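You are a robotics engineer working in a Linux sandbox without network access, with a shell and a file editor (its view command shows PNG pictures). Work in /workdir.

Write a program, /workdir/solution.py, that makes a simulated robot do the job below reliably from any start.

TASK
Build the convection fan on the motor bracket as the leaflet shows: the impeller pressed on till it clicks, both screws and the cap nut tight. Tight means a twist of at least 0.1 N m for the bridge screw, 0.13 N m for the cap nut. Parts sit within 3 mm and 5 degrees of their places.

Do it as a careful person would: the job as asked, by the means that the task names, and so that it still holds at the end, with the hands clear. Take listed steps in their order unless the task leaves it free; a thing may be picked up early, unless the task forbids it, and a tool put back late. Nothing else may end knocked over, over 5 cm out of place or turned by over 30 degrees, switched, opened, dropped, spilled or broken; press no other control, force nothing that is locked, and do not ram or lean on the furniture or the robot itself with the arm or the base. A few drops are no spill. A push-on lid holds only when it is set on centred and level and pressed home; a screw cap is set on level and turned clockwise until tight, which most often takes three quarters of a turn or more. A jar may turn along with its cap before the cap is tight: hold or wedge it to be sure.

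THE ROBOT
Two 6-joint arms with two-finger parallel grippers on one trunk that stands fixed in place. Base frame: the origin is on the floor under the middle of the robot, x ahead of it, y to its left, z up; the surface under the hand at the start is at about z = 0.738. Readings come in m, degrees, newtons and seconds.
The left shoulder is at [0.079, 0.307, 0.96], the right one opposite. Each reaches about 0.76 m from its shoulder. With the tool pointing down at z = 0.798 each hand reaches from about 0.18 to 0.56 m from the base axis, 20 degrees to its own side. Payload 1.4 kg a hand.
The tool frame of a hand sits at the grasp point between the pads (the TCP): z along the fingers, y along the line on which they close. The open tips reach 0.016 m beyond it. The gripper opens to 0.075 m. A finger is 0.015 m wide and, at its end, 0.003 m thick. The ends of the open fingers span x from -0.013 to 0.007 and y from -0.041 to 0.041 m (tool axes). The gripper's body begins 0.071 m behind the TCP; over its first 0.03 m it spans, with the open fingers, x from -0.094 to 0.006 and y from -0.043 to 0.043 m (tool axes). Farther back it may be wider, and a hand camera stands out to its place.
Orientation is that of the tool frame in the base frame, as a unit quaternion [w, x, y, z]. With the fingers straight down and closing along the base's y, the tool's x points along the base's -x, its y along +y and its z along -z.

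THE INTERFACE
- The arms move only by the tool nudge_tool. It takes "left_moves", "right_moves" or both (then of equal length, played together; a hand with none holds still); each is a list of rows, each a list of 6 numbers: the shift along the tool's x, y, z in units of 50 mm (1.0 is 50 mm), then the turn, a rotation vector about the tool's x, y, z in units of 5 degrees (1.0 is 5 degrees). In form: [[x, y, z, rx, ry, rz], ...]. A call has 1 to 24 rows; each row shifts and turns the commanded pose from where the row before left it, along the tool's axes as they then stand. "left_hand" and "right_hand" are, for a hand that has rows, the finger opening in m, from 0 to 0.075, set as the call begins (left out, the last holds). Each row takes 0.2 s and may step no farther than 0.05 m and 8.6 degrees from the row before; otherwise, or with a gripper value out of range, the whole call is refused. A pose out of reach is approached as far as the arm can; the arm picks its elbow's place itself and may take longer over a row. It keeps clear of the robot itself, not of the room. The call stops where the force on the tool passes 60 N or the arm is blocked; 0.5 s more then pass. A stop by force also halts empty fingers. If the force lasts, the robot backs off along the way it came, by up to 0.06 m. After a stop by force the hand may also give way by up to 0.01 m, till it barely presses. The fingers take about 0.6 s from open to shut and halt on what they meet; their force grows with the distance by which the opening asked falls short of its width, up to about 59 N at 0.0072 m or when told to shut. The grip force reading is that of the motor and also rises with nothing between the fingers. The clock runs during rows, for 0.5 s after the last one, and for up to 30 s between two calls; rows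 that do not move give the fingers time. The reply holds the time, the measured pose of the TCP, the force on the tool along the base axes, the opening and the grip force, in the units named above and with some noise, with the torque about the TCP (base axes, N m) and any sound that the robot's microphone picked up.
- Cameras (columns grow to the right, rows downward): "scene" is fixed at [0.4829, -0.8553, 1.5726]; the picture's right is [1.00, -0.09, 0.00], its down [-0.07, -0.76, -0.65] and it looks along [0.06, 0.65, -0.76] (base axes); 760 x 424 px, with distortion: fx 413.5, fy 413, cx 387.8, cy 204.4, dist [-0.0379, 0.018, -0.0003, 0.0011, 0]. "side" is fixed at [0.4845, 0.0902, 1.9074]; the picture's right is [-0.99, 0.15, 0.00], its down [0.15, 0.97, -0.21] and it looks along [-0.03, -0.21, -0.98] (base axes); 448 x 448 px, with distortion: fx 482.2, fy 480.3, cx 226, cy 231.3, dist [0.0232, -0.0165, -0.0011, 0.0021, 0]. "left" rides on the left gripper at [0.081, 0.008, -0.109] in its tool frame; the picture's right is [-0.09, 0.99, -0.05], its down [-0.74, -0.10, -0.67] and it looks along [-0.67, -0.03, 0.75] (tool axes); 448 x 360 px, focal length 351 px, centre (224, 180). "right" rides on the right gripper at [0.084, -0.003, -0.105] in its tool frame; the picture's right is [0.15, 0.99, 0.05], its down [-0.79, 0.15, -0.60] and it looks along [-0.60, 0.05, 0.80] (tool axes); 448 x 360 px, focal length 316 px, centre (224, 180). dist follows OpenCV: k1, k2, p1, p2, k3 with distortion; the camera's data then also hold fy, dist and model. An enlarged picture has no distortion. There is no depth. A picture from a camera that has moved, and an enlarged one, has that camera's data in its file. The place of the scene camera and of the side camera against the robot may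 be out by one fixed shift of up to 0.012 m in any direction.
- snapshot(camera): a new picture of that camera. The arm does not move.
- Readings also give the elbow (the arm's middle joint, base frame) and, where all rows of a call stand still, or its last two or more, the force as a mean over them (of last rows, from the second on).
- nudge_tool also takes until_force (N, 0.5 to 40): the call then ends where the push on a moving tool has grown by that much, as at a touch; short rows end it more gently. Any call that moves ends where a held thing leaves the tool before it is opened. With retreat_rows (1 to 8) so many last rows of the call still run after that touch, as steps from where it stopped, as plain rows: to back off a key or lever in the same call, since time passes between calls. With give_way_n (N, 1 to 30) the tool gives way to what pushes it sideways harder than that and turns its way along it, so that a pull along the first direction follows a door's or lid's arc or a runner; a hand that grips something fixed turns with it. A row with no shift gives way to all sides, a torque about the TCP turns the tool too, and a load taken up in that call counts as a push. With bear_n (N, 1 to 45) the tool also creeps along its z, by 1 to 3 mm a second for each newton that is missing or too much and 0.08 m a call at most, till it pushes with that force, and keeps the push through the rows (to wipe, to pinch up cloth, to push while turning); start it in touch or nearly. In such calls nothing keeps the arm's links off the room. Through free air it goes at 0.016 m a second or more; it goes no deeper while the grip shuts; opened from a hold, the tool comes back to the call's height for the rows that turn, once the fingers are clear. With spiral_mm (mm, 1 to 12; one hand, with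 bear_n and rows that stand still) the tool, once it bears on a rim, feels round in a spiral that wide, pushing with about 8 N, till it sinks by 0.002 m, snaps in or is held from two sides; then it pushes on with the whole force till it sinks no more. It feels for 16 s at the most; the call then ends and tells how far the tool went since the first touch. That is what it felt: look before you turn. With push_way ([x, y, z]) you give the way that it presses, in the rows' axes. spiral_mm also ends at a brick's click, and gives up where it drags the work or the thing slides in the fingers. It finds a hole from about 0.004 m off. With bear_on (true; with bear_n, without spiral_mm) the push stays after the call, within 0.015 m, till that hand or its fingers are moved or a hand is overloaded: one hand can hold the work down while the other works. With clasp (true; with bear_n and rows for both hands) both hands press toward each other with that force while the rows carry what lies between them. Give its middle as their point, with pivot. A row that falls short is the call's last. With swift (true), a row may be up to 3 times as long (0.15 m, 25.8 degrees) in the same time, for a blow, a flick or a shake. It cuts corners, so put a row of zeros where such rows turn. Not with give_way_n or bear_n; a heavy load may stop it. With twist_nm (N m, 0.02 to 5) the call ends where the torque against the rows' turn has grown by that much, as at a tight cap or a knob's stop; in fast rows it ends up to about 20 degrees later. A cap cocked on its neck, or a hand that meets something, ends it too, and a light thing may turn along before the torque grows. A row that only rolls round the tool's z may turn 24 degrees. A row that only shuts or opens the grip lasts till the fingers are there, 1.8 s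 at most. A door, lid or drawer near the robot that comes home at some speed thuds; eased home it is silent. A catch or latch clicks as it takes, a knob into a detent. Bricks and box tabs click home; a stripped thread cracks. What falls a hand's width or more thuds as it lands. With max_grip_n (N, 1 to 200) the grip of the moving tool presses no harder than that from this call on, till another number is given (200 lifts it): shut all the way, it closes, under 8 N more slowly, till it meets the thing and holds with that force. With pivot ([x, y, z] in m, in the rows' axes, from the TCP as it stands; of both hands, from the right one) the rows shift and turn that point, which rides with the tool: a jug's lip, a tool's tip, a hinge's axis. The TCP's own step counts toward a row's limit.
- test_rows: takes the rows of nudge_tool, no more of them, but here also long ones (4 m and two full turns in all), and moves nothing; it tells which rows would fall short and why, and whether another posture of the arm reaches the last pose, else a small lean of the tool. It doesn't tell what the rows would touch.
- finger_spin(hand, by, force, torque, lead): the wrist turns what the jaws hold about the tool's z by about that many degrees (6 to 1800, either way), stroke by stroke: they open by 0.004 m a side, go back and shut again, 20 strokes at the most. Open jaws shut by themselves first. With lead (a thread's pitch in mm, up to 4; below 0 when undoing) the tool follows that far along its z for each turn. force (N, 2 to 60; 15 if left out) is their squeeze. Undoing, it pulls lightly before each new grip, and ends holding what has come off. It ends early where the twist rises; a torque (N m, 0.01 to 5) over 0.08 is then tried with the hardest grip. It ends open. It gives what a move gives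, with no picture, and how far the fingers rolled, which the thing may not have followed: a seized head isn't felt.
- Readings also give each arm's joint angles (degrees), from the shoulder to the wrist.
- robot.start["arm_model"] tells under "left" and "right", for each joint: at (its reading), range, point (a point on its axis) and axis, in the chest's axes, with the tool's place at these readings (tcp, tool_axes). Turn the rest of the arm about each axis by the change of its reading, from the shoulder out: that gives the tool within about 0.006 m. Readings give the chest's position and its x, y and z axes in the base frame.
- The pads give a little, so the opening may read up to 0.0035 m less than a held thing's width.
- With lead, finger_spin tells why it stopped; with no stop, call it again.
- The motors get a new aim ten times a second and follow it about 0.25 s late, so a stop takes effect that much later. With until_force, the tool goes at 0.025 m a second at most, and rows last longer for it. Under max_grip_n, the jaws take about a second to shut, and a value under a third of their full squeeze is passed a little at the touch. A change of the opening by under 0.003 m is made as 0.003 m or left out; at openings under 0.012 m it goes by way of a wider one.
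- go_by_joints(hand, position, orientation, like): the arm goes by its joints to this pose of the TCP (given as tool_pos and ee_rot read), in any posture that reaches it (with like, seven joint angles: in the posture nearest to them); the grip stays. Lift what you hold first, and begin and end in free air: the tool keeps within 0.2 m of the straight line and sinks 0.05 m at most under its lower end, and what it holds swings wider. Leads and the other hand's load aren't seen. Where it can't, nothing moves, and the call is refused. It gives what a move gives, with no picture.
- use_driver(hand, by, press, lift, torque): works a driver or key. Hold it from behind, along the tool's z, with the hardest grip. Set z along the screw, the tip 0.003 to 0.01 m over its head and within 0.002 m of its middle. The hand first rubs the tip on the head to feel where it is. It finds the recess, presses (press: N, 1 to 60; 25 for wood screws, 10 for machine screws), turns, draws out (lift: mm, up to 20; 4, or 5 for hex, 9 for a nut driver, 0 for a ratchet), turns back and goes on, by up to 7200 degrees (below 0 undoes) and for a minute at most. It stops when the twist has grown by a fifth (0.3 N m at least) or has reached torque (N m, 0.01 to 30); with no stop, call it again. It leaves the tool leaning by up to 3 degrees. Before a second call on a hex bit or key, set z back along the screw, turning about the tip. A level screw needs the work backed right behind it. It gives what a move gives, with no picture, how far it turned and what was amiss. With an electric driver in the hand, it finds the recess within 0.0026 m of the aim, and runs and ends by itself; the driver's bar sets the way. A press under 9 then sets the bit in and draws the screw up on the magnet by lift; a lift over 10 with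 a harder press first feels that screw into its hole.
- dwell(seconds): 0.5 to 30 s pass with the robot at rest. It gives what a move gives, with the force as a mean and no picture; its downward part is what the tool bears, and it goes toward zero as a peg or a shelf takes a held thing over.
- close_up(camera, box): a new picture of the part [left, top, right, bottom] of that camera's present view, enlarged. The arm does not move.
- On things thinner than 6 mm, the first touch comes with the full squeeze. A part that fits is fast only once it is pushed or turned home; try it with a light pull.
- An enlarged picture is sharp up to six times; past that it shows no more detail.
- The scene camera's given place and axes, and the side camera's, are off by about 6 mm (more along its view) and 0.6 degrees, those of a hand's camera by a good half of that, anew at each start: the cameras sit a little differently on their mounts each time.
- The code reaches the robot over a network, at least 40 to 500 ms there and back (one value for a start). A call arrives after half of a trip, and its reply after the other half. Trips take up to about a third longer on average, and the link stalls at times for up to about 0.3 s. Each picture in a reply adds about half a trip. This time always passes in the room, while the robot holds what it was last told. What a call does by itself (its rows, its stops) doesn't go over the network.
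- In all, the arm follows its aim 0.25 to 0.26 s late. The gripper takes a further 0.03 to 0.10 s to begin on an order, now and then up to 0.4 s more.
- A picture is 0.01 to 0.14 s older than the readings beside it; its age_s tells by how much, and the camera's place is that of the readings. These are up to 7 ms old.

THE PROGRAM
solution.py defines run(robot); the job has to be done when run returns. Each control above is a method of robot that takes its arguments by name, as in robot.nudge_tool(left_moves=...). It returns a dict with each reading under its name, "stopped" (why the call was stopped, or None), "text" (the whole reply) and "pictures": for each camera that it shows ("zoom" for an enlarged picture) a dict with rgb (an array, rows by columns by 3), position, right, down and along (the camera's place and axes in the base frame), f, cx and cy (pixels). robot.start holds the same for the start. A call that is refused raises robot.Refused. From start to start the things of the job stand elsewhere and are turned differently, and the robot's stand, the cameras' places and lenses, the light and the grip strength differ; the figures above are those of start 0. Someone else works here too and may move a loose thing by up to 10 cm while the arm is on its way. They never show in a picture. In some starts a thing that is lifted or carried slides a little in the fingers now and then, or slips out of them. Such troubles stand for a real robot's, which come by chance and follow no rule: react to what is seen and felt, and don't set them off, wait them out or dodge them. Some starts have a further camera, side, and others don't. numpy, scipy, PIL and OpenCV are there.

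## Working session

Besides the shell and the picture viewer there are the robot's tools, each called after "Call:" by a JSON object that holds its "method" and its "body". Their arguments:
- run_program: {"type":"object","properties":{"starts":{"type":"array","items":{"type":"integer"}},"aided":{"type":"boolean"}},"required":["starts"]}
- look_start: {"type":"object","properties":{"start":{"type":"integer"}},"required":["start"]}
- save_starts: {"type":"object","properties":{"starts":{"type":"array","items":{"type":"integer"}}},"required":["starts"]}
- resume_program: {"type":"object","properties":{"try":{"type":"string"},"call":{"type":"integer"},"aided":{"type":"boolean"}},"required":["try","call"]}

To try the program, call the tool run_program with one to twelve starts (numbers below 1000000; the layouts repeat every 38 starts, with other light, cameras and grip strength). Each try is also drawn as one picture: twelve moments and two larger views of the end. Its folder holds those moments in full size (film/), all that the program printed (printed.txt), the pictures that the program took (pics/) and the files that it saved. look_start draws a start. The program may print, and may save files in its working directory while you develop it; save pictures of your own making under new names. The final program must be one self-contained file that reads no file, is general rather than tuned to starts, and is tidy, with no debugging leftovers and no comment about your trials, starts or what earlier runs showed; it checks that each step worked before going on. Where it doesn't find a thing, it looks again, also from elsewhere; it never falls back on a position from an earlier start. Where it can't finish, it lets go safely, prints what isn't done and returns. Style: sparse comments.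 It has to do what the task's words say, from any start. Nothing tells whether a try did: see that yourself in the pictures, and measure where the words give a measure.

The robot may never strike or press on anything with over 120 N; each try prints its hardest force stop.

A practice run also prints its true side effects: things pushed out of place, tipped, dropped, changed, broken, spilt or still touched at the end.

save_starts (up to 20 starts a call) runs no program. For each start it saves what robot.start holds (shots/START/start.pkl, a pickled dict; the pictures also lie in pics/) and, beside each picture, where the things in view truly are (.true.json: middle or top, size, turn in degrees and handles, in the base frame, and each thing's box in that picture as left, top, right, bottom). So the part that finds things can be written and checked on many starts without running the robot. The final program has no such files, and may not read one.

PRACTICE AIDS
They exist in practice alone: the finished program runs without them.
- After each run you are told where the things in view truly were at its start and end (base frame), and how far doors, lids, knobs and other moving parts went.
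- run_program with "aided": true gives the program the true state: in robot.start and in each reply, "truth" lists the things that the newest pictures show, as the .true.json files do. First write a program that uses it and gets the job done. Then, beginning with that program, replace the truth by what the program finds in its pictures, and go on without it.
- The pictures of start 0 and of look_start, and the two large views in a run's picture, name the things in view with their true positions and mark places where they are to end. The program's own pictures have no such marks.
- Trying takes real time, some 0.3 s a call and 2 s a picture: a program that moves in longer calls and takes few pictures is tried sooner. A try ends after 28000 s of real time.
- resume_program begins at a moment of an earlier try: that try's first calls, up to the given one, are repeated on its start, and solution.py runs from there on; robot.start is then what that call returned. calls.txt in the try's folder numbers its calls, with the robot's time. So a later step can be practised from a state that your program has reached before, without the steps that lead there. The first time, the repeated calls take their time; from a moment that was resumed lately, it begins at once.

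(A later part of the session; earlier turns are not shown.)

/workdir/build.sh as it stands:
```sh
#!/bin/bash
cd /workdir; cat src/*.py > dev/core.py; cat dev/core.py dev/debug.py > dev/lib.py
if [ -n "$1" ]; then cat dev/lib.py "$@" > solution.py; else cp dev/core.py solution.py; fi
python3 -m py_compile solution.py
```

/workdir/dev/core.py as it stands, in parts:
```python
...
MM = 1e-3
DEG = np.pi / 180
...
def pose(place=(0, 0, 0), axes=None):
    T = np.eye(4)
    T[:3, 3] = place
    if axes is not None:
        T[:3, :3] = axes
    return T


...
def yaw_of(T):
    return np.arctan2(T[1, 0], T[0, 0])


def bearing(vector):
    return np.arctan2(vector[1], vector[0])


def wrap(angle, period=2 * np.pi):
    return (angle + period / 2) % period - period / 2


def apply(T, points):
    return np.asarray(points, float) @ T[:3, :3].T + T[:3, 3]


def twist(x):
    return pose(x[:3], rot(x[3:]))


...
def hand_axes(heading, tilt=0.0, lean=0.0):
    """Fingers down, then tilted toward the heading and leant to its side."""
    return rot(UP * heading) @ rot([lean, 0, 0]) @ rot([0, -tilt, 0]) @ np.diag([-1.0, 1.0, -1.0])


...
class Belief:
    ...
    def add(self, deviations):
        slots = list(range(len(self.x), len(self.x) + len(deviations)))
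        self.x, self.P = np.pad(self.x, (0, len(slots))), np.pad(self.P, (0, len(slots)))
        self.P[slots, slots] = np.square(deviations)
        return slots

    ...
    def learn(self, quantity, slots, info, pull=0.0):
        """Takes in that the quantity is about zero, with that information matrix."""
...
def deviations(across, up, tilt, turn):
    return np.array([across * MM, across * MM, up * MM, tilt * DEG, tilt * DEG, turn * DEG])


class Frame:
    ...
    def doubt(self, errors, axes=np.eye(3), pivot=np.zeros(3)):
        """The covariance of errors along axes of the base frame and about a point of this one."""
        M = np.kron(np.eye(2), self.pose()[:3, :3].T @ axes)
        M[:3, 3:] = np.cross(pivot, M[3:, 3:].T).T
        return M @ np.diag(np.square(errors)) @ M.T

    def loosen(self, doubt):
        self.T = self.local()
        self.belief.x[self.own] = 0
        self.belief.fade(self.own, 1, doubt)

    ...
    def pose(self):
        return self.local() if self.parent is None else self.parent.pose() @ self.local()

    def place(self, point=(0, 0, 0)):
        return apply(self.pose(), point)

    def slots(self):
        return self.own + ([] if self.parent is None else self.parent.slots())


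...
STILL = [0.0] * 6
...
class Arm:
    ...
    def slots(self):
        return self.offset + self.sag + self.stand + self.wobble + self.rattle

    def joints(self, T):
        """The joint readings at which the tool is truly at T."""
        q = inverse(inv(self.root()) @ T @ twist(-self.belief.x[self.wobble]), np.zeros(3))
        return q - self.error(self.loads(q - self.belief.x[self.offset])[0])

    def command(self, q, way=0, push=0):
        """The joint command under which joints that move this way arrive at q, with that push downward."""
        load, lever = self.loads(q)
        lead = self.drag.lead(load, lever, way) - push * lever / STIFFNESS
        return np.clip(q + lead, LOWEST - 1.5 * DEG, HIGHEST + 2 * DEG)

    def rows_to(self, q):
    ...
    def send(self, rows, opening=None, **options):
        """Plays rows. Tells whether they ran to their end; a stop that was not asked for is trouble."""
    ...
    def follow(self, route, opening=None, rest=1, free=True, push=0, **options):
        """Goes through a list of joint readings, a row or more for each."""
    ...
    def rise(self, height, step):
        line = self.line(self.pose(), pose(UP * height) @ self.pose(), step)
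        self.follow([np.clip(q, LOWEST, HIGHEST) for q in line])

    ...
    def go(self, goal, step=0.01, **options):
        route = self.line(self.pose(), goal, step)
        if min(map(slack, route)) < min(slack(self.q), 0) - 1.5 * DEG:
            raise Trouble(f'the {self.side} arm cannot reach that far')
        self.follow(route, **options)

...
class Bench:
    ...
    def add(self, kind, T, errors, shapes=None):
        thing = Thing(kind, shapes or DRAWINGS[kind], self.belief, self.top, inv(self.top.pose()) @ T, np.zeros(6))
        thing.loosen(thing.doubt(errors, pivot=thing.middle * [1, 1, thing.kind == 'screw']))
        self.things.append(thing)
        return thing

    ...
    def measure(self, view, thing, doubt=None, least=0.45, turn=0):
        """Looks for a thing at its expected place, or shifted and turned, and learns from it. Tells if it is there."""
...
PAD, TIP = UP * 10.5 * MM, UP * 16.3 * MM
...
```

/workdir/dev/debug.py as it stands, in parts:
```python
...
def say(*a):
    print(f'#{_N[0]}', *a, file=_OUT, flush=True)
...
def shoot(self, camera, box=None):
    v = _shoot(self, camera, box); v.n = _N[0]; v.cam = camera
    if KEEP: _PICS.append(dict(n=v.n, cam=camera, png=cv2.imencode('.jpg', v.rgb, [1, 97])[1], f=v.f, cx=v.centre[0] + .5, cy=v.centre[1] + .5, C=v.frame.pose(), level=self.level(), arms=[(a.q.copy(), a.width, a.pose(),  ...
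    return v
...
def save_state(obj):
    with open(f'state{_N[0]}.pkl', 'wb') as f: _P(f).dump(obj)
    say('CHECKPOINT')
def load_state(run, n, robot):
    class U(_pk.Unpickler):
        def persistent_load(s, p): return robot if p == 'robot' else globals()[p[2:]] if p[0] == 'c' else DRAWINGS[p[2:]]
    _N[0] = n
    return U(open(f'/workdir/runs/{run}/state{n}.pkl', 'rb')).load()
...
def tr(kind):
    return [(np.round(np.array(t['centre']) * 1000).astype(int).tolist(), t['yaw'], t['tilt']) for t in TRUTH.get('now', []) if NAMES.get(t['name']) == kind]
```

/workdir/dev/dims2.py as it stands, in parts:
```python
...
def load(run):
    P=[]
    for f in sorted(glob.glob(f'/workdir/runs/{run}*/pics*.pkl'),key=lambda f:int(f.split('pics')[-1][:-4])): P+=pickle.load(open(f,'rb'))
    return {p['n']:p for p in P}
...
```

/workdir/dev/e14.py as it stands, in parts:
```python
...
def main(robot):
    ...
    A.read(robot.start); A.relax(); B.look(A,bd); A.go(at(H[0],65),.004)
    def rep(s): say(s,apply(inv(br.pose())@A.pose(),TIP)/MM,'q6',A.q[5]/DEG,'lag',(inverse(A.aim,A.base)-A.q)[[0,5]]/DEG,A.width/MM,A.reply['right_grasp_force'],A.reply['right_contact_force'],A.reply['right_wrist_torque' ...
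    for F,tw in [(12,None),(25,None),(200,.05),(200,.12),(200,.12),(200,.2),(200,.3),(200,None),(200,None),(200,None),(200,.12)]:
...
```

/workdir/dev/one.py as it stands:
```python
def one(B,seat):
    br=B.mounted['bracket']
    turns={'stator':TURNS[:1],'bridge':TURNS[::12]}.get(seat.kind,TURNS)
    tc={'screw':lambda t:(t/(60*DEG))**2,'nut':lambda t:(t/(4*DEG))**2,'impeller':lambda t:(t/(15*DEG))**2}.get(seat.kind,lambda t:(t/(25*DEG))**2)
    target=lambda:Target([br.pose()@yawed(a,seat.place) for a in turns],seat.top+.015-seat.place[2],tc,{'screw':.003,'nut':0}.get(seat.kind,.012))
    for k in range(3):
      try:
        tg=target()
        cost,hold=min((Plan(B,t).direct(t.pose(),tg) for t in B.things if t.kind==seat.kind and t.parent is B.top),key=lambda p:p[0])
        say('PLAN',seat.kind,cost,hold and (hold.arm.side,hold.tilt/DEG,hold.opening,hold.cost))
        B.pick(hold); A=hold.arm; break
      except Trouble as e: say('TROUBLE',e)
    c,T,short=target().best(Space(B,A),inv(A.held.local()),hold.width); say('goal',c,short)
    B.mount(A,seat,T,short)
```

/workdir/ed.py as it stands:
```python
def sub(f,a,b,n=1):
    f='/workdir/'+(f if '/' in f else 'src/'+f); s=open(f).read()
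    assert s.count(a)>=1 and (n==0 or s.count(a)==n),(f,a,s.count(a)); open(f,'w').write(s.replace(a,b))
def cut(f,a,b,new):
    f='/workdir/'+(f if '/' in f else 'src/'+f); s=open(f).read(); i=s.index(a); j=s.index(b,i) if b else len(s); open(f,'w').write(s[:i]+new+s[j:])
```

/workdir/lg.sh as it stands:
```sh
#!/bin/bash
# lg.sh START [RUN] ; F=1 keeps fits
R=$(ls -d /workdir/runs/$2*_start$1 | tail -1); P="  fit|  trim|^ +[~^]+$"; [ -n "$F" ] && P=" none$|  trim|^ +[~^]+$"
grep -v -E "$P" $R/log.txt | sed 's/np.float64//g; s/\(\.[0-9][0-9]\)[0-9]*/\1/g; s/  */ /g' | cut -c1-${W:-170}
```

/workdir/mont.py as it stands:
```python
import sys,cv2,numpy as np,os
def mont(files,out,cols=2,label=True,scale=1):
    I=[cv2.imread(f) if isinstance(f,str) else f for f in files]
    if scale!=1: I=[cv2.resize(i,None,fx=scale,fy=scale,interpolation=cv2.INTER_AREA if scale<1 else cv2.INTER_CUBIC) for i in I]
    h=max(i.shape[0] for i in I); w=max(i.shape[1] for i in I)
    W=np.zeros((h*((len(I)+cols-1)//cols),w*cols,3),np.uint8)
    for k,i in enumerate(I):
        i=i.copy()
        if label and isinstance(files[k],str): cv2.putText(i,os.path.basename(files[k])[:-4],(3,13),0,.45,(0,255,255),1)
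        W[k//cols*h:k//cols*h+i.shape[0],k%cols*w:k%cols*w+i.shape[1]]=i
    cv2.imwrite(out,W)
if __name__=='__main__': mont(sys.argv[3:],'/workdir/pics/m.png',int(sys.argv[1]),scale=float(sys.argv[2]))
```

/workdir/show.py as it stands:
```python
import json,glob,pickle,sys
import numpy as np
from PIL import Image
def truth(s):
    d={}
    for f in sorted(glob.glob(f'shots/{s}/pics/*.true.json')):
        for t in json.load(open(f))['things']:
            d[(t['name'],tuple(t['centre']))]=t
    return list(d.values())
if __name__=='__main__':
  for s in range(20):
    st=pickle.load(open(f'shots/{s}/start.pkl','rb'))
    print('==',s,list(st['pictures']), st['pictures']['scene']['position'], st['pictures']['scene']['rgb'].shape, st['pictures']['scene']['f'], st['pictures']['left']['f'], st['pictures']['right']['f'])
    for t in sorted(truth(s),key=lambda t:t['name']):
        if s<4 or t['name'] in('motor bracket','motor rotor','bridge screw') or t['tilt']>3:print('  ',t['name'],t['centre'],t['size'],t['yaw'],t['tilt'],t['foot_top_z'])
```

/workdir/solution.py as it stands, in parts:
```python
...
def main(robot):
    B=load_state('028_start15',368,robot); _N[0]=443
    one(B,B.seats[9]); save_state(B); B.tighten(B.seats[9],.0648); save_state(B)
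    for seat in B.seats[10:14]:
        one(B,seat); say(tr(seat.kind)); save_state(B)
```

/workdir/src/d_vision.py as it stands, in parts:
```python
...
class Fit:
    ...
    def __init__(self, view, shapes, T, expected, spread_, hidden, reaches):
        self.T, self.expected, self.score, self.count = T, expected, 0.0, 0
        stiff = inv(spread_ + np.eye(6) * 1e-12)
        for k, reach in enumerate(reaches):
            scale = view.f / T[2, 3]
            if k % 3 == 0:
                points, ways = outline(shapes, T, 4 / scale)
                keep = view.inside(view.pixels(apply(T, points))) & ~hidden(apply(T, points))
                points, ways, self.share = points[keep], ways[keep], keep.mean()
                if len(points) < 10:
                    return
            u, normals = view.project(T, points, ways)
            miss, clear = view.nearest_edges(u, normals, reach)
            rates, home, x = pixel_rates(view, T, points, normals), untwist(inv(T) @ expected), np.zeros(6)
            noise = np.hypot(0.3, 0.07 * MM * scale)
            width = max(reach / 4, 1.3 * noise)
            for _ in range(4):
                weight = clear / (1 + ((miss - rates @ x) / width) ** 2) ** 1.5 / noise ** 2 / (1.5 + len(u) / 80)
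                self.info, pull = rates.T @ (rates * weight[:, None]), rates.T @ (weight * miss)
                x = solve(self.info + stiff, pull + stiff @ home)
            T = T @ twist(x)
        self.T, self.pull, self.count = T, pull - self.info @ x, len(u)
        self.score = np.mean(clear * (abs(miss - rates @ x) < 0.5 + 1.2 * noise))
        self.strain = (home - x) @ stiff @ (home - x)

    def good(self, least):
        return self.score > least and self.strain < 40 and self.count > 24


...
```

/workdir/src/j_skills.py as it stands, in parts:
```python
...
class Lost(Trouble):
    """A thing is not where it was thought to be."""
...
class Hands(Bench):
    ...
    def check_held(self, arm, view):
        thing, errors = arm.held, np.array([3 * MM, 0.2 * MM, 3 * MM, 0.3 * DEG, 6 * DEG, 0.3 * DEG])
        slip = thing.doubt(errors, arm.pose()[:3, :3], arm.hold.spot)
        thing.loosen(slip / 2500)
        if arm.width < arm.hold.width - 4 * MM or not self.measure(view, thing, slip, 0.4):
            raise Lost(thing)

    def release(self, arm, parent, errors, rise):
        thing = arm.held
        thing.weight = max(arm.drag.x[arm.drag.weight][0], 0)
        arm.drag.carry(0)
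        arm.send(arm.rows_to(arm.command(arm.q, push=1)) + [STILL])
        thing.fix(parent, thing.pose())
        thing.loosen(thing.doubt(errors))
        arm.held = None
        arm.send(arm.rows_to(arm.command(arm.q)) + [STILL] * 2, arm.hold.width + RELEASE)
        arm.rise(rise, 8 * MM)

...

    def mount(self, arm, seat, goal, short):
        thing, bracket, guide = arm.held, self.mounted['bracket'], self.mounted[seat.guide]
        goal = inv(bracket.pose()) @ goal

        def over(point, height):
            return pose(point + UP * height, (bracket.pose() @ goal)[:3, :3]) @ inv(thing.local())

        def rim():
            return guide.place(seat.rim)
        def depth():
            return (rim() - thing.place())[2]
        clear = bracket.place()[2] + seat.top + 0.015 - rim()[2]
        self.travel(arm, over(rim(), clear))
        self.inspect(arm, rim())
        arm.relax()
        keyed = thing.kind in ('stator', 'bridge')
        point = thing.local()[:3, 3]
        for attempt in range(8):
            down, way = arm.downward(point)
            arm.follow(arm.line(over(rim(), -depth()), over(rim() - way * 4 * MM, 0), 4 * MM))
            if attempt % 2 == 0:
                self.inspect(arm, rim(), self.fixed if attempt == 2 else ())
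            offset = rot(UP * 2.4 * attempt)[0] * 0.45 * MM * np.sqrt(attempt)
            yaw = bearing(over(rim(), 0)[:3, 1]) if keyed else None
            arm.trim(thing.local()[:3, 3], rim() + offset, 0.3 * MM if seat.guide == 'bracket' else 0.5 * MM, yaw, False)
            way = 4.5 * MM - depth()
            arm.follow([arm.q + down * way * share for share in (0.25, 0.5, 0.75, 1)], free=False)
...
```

View /workdir/pics/m.png

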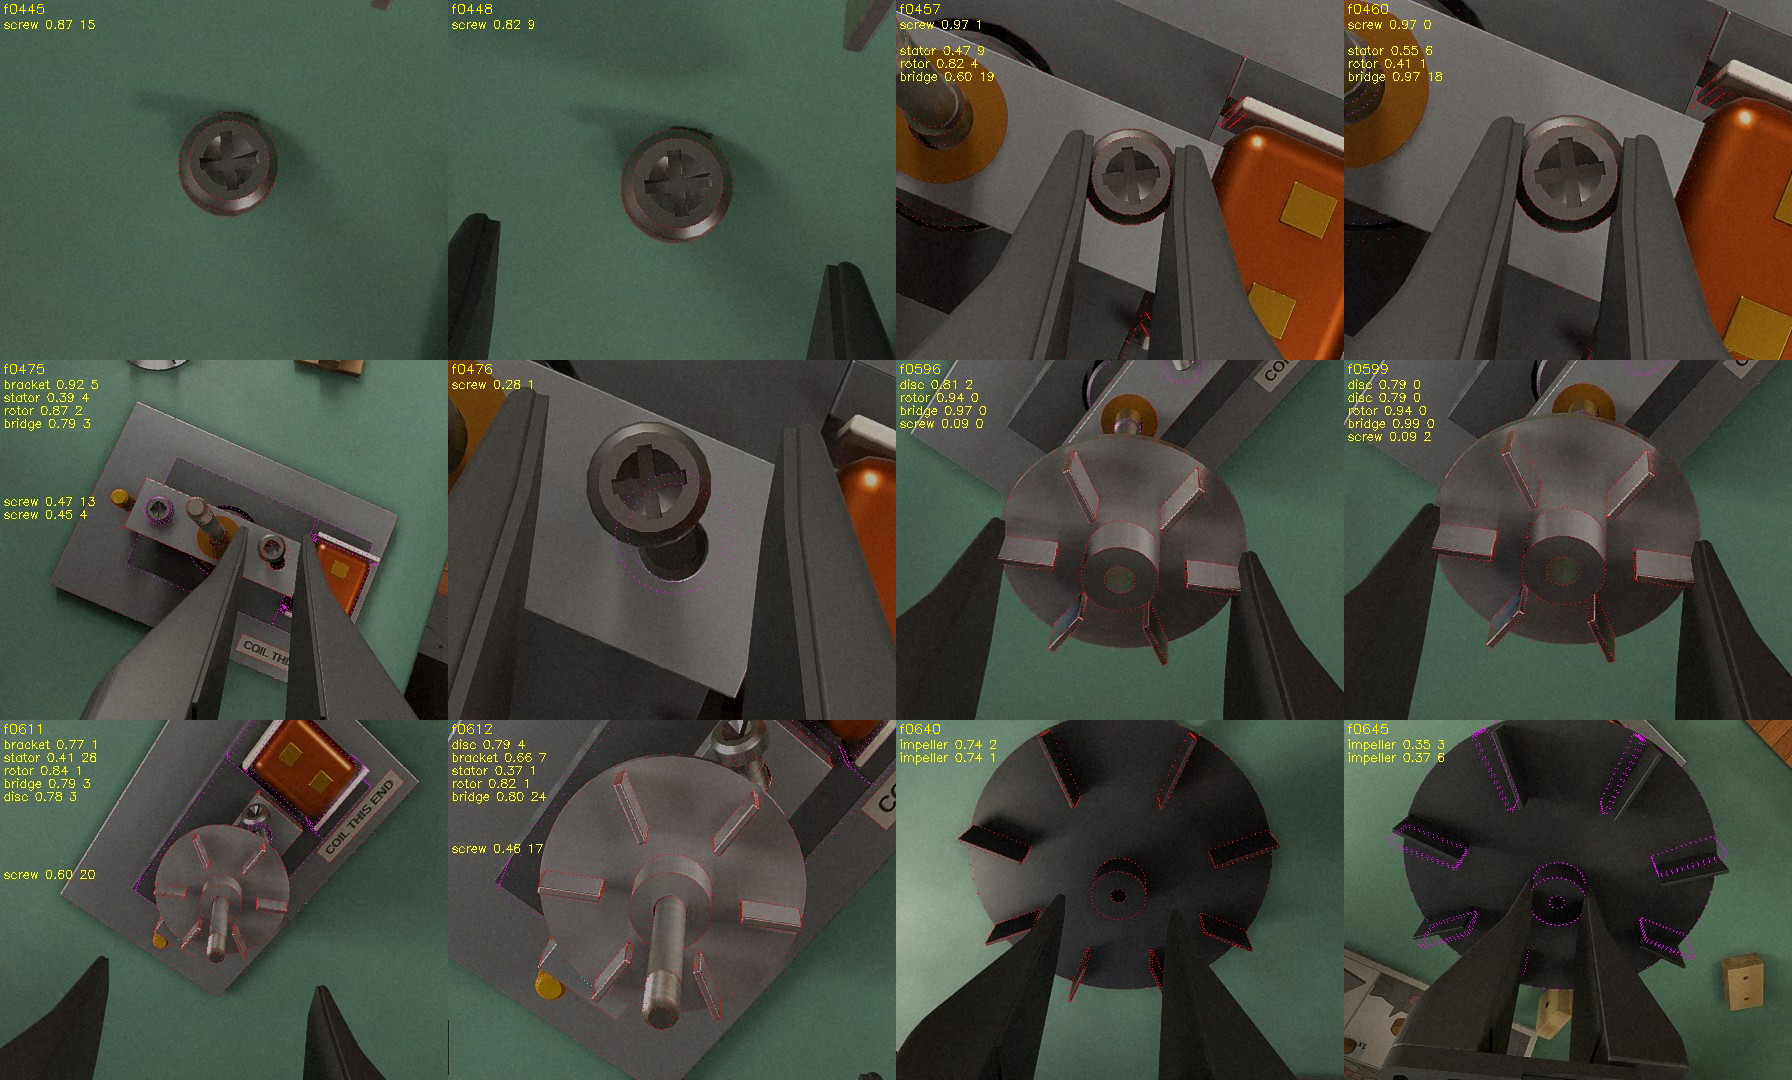

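```bash
cd /workdir && python3 - <<'E'
import pickle
c,f=pickle.load(open('runs/029_start15/log.pkl','rb'))
for n,name,kw,r in c:
    if 451<n<476: print(n,name[:5],r['right_tool_pos'],r['right_joint angles'],r['right_contact_force'],[(t['centre'],t['yaw'],t['tilt'],t['foot_top_z']) for t in r['truth'] if t['name']=='bridge screw' and abs(t['centre'][0]-.372)>.002])
print([t for t in c[20][3]['truth'] if t['name'] in('bridge screw','bearing bridge')])
E
```

```text
452 nudge [0.4545, -0.1465, 0.7579] [13.4, 37.9, 0.0, 112.7, 8.7, 56.9, -63.6] [-2.0, -2.2, 3.0] [([0.456, -0.143, 0.741], -6.0, 76, [0.733, 0.75])]
453 nudge [0.4549, -0.1466, 0.7589] [13.3, 37.8, 0.0, 112.7, 8.8, 56.8, -63.6] [0.1, -0.1, -0.1] [([0.457, -0.143, 0.742], -5.0, 76, [0.733, 0.75])]
454 nudge [0.4533, -0.1476, 0.786] [13.3, 33.6, 0.0, 111.6, 14.6, 56.8, -63.6] [0.1, 1.3, -1.3] [([0.454, -0.143, 0.767], -5.0, 76, [0.759, 0.776])]
455 nudge [0.2814, -0.0658, 0.8702] [58.9, 31.5, 0.0, 94.9, 63.4, 106.2, -31.6] [-0.8, -2.8, -1.0] [([0.289, -0.087, 0.852], 16.0, 19, [0.842, 0.862])]
456 nudge [0.3093, -0.0818, 0.836] [58.9, 47.8, 0.0, 85.8, 71.2, 117.2, -39.5] [-0.9, -2.8, 0.4] [([0.32, -0.107, 0.822], 28.0, 1, [0.814, 0.831])]Traceback (most recent call last):
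  File "<stdin>", line 4, in <module>
KeyError: 'right_tool_pos'
```

```bash
cd /workdir && python3 - <<'E'
import pickle
c,f=pickle.load(open('runs/029_start15/log.pkl','rb'))
for n,name,kw,r in c:
    if 456<n<476 and 'right_tool_pos' in r: print(n,name[:5],r['right_tool_pos'],r['right_joint angles'],r['right_contact_force'],[(t['centre'],t['tilt']) for t in r['truth'] if t['name']=='bridge screw' and abs(t['centre'][0]-.372)>.002])
E
```

```text
458 go_by [0.31, -0.0824, 0.8361] [58.8, 47.8, 0.0, 85.9, 71.2, 117.2, -39.4] [-0.5, -1.1, -0.3] [([0.32, -0.108, 0.823], 1)]
459 nudge [0.3109, -0.081, 0.828] [58.8, 49.0, 0.0, 85.6, 70.1, 117.3, -39.3] [-1.2, -2.0, 1.2] [([0.321, -0.106, 0.815], 1)]
461 nudge [0.3112, -0.081, 0.8283] [58.7, 49.0, 0.0, 85.6, 70.1, 117.2, -39.4] [0.0, -0.3, -0.7] [([0.321, -0.106, 0.815], 1)]
462 nudge [0.3091, -0.0842, 0.8215] [58.8, 50.3, 0.0, 85.8, 70.1, 117.2, -39.4] [0.5, -1.7, 2.4] [([0.319, -0.109, 0.809], 2)]
463 nudge [0.3092, -0.0873, 0.8211] [58.8, 50.3, 0.0, 86.6, 69.8, 118.2, -39.0] [1.1, -0.3, 3.3] [([0.32, -0.113, 0.809], 3)]
464 nudge [0.3092, -0.0828, 0.8233] [58.8, 49.4, 0.0, 86.4, 69.3, 117.2, -39.0] [0.7, 0.3, -0.8] [([0.319, -0.109, 0.809], 1)]
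465 nudge [0.3133, -0.0853, 0.8222] [58.8, 50.1, 0.0, 86.4, 69.1, 119.3, -38.9] [0.4, -0.9, 0.9] [([0.324, -0.111, 0.809], 2)]
466 nudge [0.3118, -0.0859, 0.8208] [58.8, 50.2, 0.0, 86.6, 69.1, 118.9, -39.0] [0.5, 1.0, 4.0] [([0.323, -0.112, 0.809], 2)]
467 nudge [0.3102, -0.0818, 0.8233] [58.7, 49.3, 0.0, 86.2, 69.0, 117.2, -38.9] [0.2, 0.9, -0.6] [([0.32, -0.107, 0.809], 1)]
468 nudge [0.3135, -0.0871, 0.8219] [58.7, 50.5, 0.0, 86.3, 69.5, 119.6, -38.9] [1.2, 1.0, 0.9] [([0.324, -0.113, 0.809], 2)]
469 nudge [0.3119, -0.0865, 0.8207] [58.8, 50.4, 0.0, 86.4, 69.4, 118.9, -39.0] [1.5, 0.1, 3.0] [([0.323, -0.112, 0.809], 1)]
470 nudge [0.3123, -0.0817, 0.8241] [58.5, 49.0, 0.0, 86.3, 68.7, 117.4, -38.9] [0.7, 2.0, -0.6] [([0.321, -0.106, 0.81], 1)]
471 nudge [0.3145, -0.0853, 0.8219] [58.6, 50.2, 0.0, 86.3, 69.0, 119.3, -39.0] [1.0, 0.4, 0.8] [([0.325, -0.11, 0.809], 1)]
472 nudge [0.3137, -0.085, 0.8222] [58.8, 50.2, 0.0, 86.2, 69.2, 119.4, -38.9] [0.1, 0.7, 1.3] [([0.324, -0.111, 0.809], 1)]
473 nudge [0.3136, -0.0846, 0.8222] [58.8, 50.3, 0.0, 86.2, 69.2, 119.4, -38.9] [0.1, 0.8, -0.6] [([0.324, -0.111, 0.809], 0)]
474 nudge [0.3139, -0.0849, 0.8408] [58.8, 48.3, 0.0, 85.2, 72.4, 119.4, -38.9] [-0.2, 0.6, -0.1] [([0.324, -0.111, 0.809], 0)]
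```

```bash
cd /workdir && python3 - <<'E'
from show import *
import collections
d=collections.defaultdict(set)
for s in range(20):
    for t in truth(s): d[t['name']].add(tuple(t['size']))
for k,v in d.items():
    if 'return' not in k: print(k,len(v),list(v)[:3])
from ed import *
cut('d_vision.py',"            for _ in range(4):\n                weight","    def good",'''            middle = points.mean(0)
            ray = np.append(middle - inv(T)[:3, 3], np.zeros(3)) * 0.12 * MM * scale / norm(u.std(0))
            left = miss
            for _ in range(4):
                weight = clear / (1 + (left / width) ** 2) ** 1.5 / noise ** 2 / (1.5 + len(u) / 80)
                info, pull = rates.T @ (rates * weight[:, None]), rates.T @ (weight * miss)
                sizing = np.outer(ray, ray) / (1 + ray @ info @ ray)  # a small error of size looks like one of distance
                self.info, self.pull = info - info @ sizing @ info, pull - info @ sizing @ pull
                x = solve(self.info + stiff, self.pull + stiff @ home)
                left = miss - rates @ (x + sizing @ (pull - info @ x))
            T = T @ twist(x)
        self.T, self.pull, self.count = T, self.pull - self.info @ x, len(u)
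        self.score = np.mean(clear * (abs(left) < 0.5 + 1.2 * noise))
        self.strain = (home - x) @ stiff @ (home - x)

''')
sub('d_vision.py',"            middle = points.mean(0)\n            ray = np.append(middle - inv(T)","            ray = np.append(points.mean(0) - inv(T)")
cut('j_skills.py',"        thing.loosen(slip / 2500)","    def release",'''        if thing.kind in ('disc', 'impeller', 'bracket'):
            slip += thing.doubt(deviations(0, 0, 0, 4), pivot=arm.hold.spot)
        thing.loosen(slip / 2500)
        if arm.width < arm.hold.width - 4 * MM or not self.measure(view, thing, slip, 0.4, np.pi * (thing.kind == 'impeller')):
            raise Lost(thing)

''')
E
cat > dev/e15.py <<'E'
def main(robot):
    B=load_state('029_start15',635,robot)
    for seat in B.seats[12:14]:
        one(B,seat); say(tr(seat.kind)); save_state(B)
    one(B,B.seats[14]); say(tr('nut')); save_state(B)
E
./build.sh dev/one.py dev/e15.py
```

```text
Traceback (most recent call last):
  File "<stdin>", line 5, in <module>
KeyError: 'size'
```

Call:
{"method": "resume_program", "body": {"try": "029_start15", "call": 635, "aided": true}}

```text
start 15: the program ran to its end; ended at 1115 s after 10 calls; force stops 0; side effects: cf impeller is still touched; picture: runs/030_start15/film.png
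truly, at the start (base frame, m): motor bracket middle [0.346, -0.109, 0.766], turned 178.0 degrees; long spacer middle [0.263, -0.356, 0.745], turned -176.0 degrees; short spacer middle [0.51, -0.101, 0.743], turned -133.0 degrees; long spacer middle [0.516, 0.11, 0.745], turned 119.0 degrees; short spacer middle [0.317, 0.14, 0.743], turned -38.0 degrees; motor rotor middle [0.552, -0.17, 0.797], turned 16.0 degrees; motor stator middle [0.407, 0.014, 0.752], turned -174.0 degrees; thrust bush middle [0.293, 0.034, 0.743], turned 10.0 degrees; bearing bridge middle [0.364, 0.075, 0.742], turned -173.0 degrees; cooling disc middle [0.432, -0.215, 0.743], turned -45.0 degrees; shaft collar middle [0.518, -0.22, 0.743], turned -88.0 degrees; fiber washer middle [0.337, -0.251, 0.752], turned 82.0 degrees; bridge screw middle [0.456, -0.143, 0.741], turned -6.0 degrees; bridge screw middle [0.508, 0.141, 0.741], turned 141.0 degrees; fan impeller middle [0.475, -0.4, 0.746], turned -159.0 degrees; cap nut middle [0.388, -0.313, 0.746], turned -105.0 degrees
truly, at the end (base frame, m): motor bracket middle [0.347, -0.108, 0.766], turned 177.0 degrees; motor rotor middle [0.347, -0.108, 0.804], turned 41.0 degrees; motor stator middle [0.331, -0.107, 0.774], turned 176.0 degrees; bearing bridge middle [0.348, -0.107, 0.796], turned 177.0 degrees; cooling disc middle [0.316, -0.165, 0.75], turned 77.0 degrees; fiber washer middle [0.337, -0.251, 0.752], turned 82.0 degrees; bridge screw middle [0.373, -0.109, 0.797], turned -65.0 degrees; fan impeller middle [0.345, -0.106, 0.888], turned -115.0 degrees; cap nut middle [0.388, -0.313, 0.746], turned -105.0 degrees; washer rest middle [0.335, -0.248, 0.744], turned -81.0 degrees; rotor block middle [0.542, 0.02, 0.762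], turned 95.0 degrees; return box right lid wing middle [0.335, 0.622, 0.739], turned to 0.0 degrees (shut 90.0, open 0.0); return box lid flap middle [0.438, 0.528, 0.739], turned to 0.0 degrees (shut 90.0, open 0.0); return box lid middle [0.437, 0.626, 0.739], turned to 0.0 degrees (shut 90.0, open 0.0); screw block middle [0.393, 0.176, 0.746], turned -126.0 degrees; return box right back ear middle [0.323, 0.729, 0.739], turned to 0.0 degrees (shut 90.0, open 0.0)
truly, parts that move: return box right lid wing turns from 90 (shut) to 0 (open) degrees: 0 at the start, 0 to 0 on the way, 0 at the end; return box lid flap turns from 90 (shut) to 0 (open) degrees: 0 at the start, 0 to 0 on the way, 0 at the end; return box lid turns from 90 (shut) to 0 (open) degrees: 0 at the start, 0 to 0 on the way, 0 at the end; return box right back ear turns from 90 (shut) to 0 (open) degrees: 0 at the start, 0 to 0 on the way, 0 at the end
EXC , in mount
    self.inspect(arm, rim())
    ~~~~~~~~~~~~^^^^^^^^^^^^
  File "solution.py", line 1329, in inspect
    self.check_held(arm, view)
    ~~~~~~~~~~~~~~~^^^^^^^^^^^
  File "solution.py", line 1308, in check_held
    raise Lost(thing)
<run_path>.Lost: the impeller is not where it should be
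```

```bash
cd /workdir && W=170 ./lg.sh 15; cd runs/030_start15;  python3 ../../mont.py 4 1 $(ls f*.jpg | tail -n +3 | head -16)
```

```text
#635 PLAN impeller 0.00 ('right', (0.0), (0.04), (0.00))
#641 pick miss [ 1.33 -0.59 0.66]
#642 width 21.3 55.6
#643 goal 0.00 0.0
#645 Traceback (most recent call last):
 File "solution.py", line 1514, in run
 try: main(Spy(robot))
 File "solution.py", line 1575, in main
 one(B,seat); say(tr(seat.kind)); save_state(B)
 File "solution.py", line 1571, in one
 B.mount(A,seat,T,short)
 File "solution.py", line 1359, in mount
 self.inspect(arm, rim())
 File "solution.py", line 1329, in inspect
 self.check_held(arm, view)
 File "solution.py", line 1308, in check_held
 raise Lost(thing)
<run_path>.Lost: the impeller is not where it should be

#645 real 16.85 cpu 1.35
```

View /workdir/pics/m.png

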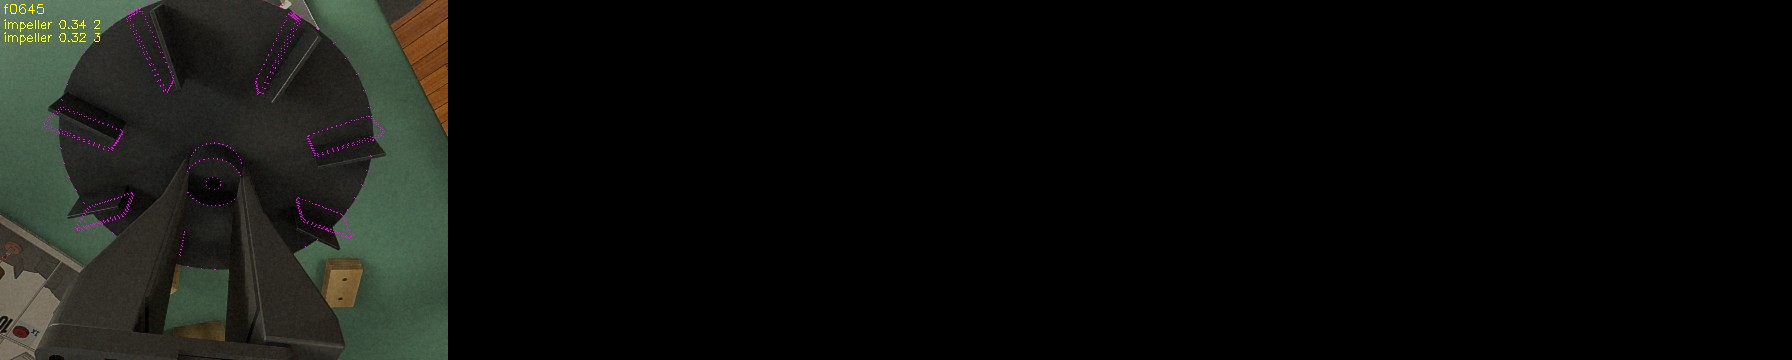

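```bash
cd /workdir && python3 - <<'E'
from show import *
import collections
d=collections.defaultdict(set)
for s in range(20):
    for t in truth(s):
        if 'size' in t: d[t['name']].add(tuple(t['size']))
for k,v in d.items():
    if 'return' not in k: print(k,len(v),list(v)[:3])
from ed import *
cut('d_vision.py',"            for _ in range(4):\n                weight","    def good",'''            ray = np.append(points.mean(0) - inv(T)[:3, 3], np.zeros(3)) * 0.12 * MM * scale / norm(u.std(0))
            left = miss
            for _ in range(4):
                weight = clear / (1 + (left / width) ** 2) ** 1.5 / noise ** 2 / (1.5 + len(u) / 80)
                info, pull = rates.T @ (rates * weight[:, None]), rates.T @ (weight * miss)
                sizing = np.outer(ray, ray) / (1 + ray @ info @ ray)  # a small error of size looks like one of distance
                self.info, self.pull = info - info @ sizing @ info, pull - info @ sizing @ pull
                x = solve(self.info + stiff, self.pull + stiff @ home)
                left = miss - rates @ (x + sizing @ (pull - info @ x))
            T = T @ twist(x)
        self.T, self.pull, self.count = T, self.pull - self.info @ x, len(u)
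        self.score = np.mean(clear * (abs(left) < 0.5 + 1.2 * noise))
        self.strain = (home - x) @ stiff @ (home - x)

''')
cut('j_skills.py',"        thing.loosen(slip / 2500)","    def release",'''        if thing.kind in ('disc', 'impeller', 'bracket'):
            slip += thing.doubt(deviations(0, 0, 0, 4), pivot=arm.hold.spot)
        thing.loosen(slip / 2500)
        if arm.width < arm.hold.width - 4 * MM or not self.measure(view, thing, slip, 0.4, np.pi * (thing.kind == 'impeller')):
            raise Lost(thing)

''')
sub('j_skills.py',"        for attempt in range(8):\n            down, way","""        if thing.kind == 'screw':
            self.touch(arm, guide, seat.rim * [1.27, 1, 1], over)
        for attempt in range(8):\n            down, way""")
sub('j_skills.py',"    def mount(self",'''    def touch(self, arm, guide, spot, over):
        """Learns the held part's height by setting it down on a spot of the guide."""
        thing = arm.held
        arm.go(over(guide.place(spot), 5 * MM), 5 * MM)
        for depth in (2 * MM, 5 * MM, 8 * MM):
            arm.go(over(guide.place(spot), -depth), 2 * MM, free=False)
            say('touch', (thing.place() - guide.place(spot)) / MM, arm.reply[arm.side + '_contact_force'])
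            if arm.reply[arm.side + '_contact_force'][2] > 2.2:
                self.belief.learn(lambda: (thing.place() - guide.place(spot))[2:], thing.slots() + guide.slots(),
                                  np.eye(1) / (0.3 * MM) ** 2)
                break
        arm.rise(4 * MM, 2 * MM)

    def mount(self''')
E
cat > dev/e15.py <<'E'
def main(robot):
    B=load_state('028_start15',368,robot); _N[0]=443
    for seat in B.seats[9:15]:
        one(B,seat); say(tr(seat.kind)); save_state(B)
    A=B.arms[1]; nut=A.held; br=B.mounted['bracket']
    z=apply(inv(br.pose())@A.pose(),TIP)[2]
    def at(h,z): return pose(br.place([0,0,z]),hand_axes(h))@pose(-TIP)
    def rep(s): say(s,apply(inv(br.pose())@A.pose(),TIP)/MM,'q6',A.q[5]/DEG,A.width/MM,A.reply['right_contact_force'],A.reply['right_wrist_torque'][2],tr('nut'),tr('rotor'),tr('impeller'))
    H=bearing(br.place()-A.base)+np.arange(96,-97,-8)*DEG
    def now(): return H[12]+wrap(yaw_of(A.pose())+np.pi-H[12])
    rep('start')
    A.follow([A.joints(at(a,z-.002)) for a in H[::-1] if a>now()],free=False); rep('ccw')
    for k in range(12):
        ok=A.follow([A.q]+[A.joints(at(a,z-.002)) for a in H],0,0,False,twist_nm=.17); rep('cw')
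        z-=.0005
        A.send(A.rows_to(A.command(A.q))+[STILL],.036); rep('open')
        A.follow([A.joints(at(a,z)) for a in H[::-1] if a>now()-.05],free=False)
    A.rise(.03,.005); B.shoot('right')
E
./build.sh dev/one.py dev/e15.py
```

```text
motor bracket 1 [(0.16, 0.11, 0.058)]
long spacer 1 [(0.016, 0.016, 0.016)]
short spacer 1 [(0.016, 0.016, 0.012)]
motor rotor 1 [(0.03, 0.03, 0.119)]
motor stator 1 [(0.104, 0.054, 0.029)]
thrust bush 1 [(0.016, 0.016, 0.01)]
bearing bridge 1 [(0.074, 0.022, 0.009)]
cooling disc 1 [(0.054, 0.054, 0.012)]
shaft collar 1 [(0.016, 0.016, 0.012)]
fiber washer 1 [(0.022, 0.022, 0.004)]
bridge screw 1 [(0.011, 0.011, 0.016)]
fan impeller 1 [(0.136, 0.136, 0.018)]
cap nut 1 [(0.027, 0.027, 0.017)]
washer rest 2 [(0.038, 0.038, 0.014), (0.037, 0.037, 0.013)]
```

Call:
{"method": "resume_program", "body": {"try": "028_start15", "call": 443, "aided": true}}

```text
start 15: the program ran to its end; ended at 879 s after 65 calls; force stops 0; side effects: none; picture: runs/031_start15/film.png
truly, at the start (base frame, m): motor bracket middle [0.346, -0.109, 0.766], turned 178.0 degrees; long spacer middle [0.263, -0.356, 0.745], turned -176.0 degrees; short spacer middle [0.51, -0.101, 0.743], turned -133.0 degrees; long spacer middle [0.516, 0.11, 0.745], turned 119.0 degrees; short spacer middle [0.317, 0.14, 0.743], turned -38.0 degrees; motor rotor middle [0.552, -0.17, 0.797], turned 16.0 degrees; motor stator middle [0.407, 0.014, 0.752], turned -174.0 degrees; thrust bush middle [0.293, 0.034, 0.743], turned 10.0 degrees; bearing bridge middle [0.364, 0.075, 0.742], turned -173.0 degrees; cooling disc middle [0.432, -0.215, 0.743], turned -45.0 degrees; shaft collar middle [0.518, -0.22, 0.743], turned -88.0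 degrees; fiber washer middle [0.337, -0.251, 0.752], turned 82.0 degrees; bridge screw middle [0.456, -0.143, 0.741], turned -6.0 degrees; bridge screw middle [0.508, 0.141, 0.741], turned 141.0 degrees; fan impeller middle [0.475, -0.4, 0.746], turned -159.0 degrees; cap nut middle [0.388, -0.313, 0.746], turned -105.0 degrees
truly, at the end (base frame, m): motor bracket middle [0.347, -0.109, 0.766], turned 177.0 degrees; motor rotor middle [0.347, -0.109, 0.804], turned 42.0 degrees; motor stator middle [0.331, -0.109, 0.774], turned 177.0 degrees; bearing bridge middle [0.347, -0.109, 0.796], turned 178.0 degrees; cooling disc middle [0.347, -0.109, 0.816], turned -3.0 degrees; shaft collar middle [0.535, -0.201, 0.745], turned -27.0 degrees; fiber washer middle [0.337, -0.251, 0.752], turned 82.0 degrees; bridge screw middle [0.373, -0.11, 0.796], turned -65.0 degrees; fan impeller middle [0.475, -0.4, 0.746], turned -159.0 degrees; cap nut middle [0.388, -0.313, 0.746], turned -105.0 degrees; washer rest middle [0.335, -0.248, 0.744], turned -81.0 degrees; leaflet middle [0.72, -0.161, 0.87], turned -90.0 degrees; rotor block middle [0.542, 0.02, 0.762], turned 95.0 degrees; return box right lid wing middle [0.335, 0.622, 0.739], turned to 0.0 degrees (shut 90.0, open 0.0); return box lid flap middle [0.438, 0.528, 0.739], turned to 0.0 degrees (shut 90.0, open 0.0); return box lid middle [0.437, 0.626, 0.739], turned to 0.0 degrees (shut 90.0, open 0.0)
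truly, parts that move: return box right lid wing turns from 90 (shut) to 0 (open) degrees: 0 at the start, 0 to 0 on the way, 0 at the end; return box lid flap turns from 90 (shut) to 0 (open) degrees: 0 at the start, 0 to 0 on the way, 0 at the end; return box lid turns from 90 (shut) to 0 (open) degrees: 0 at the start, 0 to 0 on the way, 0 at the end
EXC ning, **options)
  File "solution.py", line 698, in send
    raise Trouble(f'the {self.side} arm was stopped: {reply["stopped"] or "out of reach"}')
<run_path>.Trouble: the right arm was stopped: stopped in row 7 (right hand): the held thing left the tool; the commanded pose is now the measured one
```

```bash
cd /workdir && W=190 ./lg.sh 15 | grep -v -E "width|goal|pick miss|open"; cd runs/031_start15;  python3 ../../mont.py 4 1 $(ls f*.jpg | tail -n 16)
```

```text
#443 PLAN screw 1.57 ('right', (39.0), (0.02), (0.94))
#458 touch [ 1.39 0.92 -0.04] [0.0, -1.1, 2.0]
#459 touch [ 1.12 -0.68 -0.43] [-0.7, -0.7, 4.1]
#465 peck screw 0 [-0.67 -0.84 -3.27] [0.1, -0.6, 1.6]
#466 slide -3.0 [ 0.87 -0.98 0.27] [-0.7, 3.2, 3.8]
#471 seated True [25.74 0.3 55.51] [0.14 0.04]
#471 [([320, -108, 802], 28.0, 0), ([372, -110, 796], -65.0, 0)]
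#471 CHECKPOINT
#471 PLAN disc 0.05 ('right', (0.0), (0.07), (0.05))
#489 peck disc 0 [-0.72 -0.87 -3.57] [-0.6, -0.8, -0.1]
#490 slide 34.00 [ 1.48 0.75 33.48] [-0.8, -0.2, 0.2]
#491 slide 17.48 [ 0.24 1.12 18.25] [-0.4, 0.2, 0.5]
#492 slide 2.25 [0.88 0.85 2.83] [-0.1, 0.4, 0.9]
#493 slide -3.0 [ 0.25 1.04 -0.21] [1.1, 0.4, 4.1]
#498 seated True [-0.05 -0.12 74.06] [-0.37 1.1 ]
#498 [([347, -109, 816], -3.0, 2)]
#498 CHECKPOINT
#498 PLAN collar 0.00 ('right', (0.0), (0.03), (0.00))
#507 REPLY nudge_tool stopped in row 7 (right hand): the held thing left the tool; the commanded pose is now the measured one ['heard: thud', 'stopped in row 7 (right hand): the held thing l
#508 Traceback (most recent call last):
 File "solution.py", line 1536, in run
 try: main(Spy(robot))
 File "solution.py", line 1597, in main
 one(B,seat); say(tr(seat.kind)); save_state(B)
 File "solution.py", line 1593, in one
 B.mount(A,seat,T,short)
 File "solution.py", line 1378, in mount
 self.travel(arm, over(rim(), clear))
 File "solution.py", line 1236, in travel
 File "solution.py", line 1240, in move
 File "solution.py", line 716, in follow
 File "solution.py", line 698, in send
 raise Trouble(f'the {self.side} arm was stopped: {reply["stopped"] or "out of reach"}')
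<run_path>.Trouble: the right arm was stopped: stopped in row 7 (right hand): the held thing left the tool; the commanded pose is now the measured one

#508 real 107.90 cpu 4.19
```

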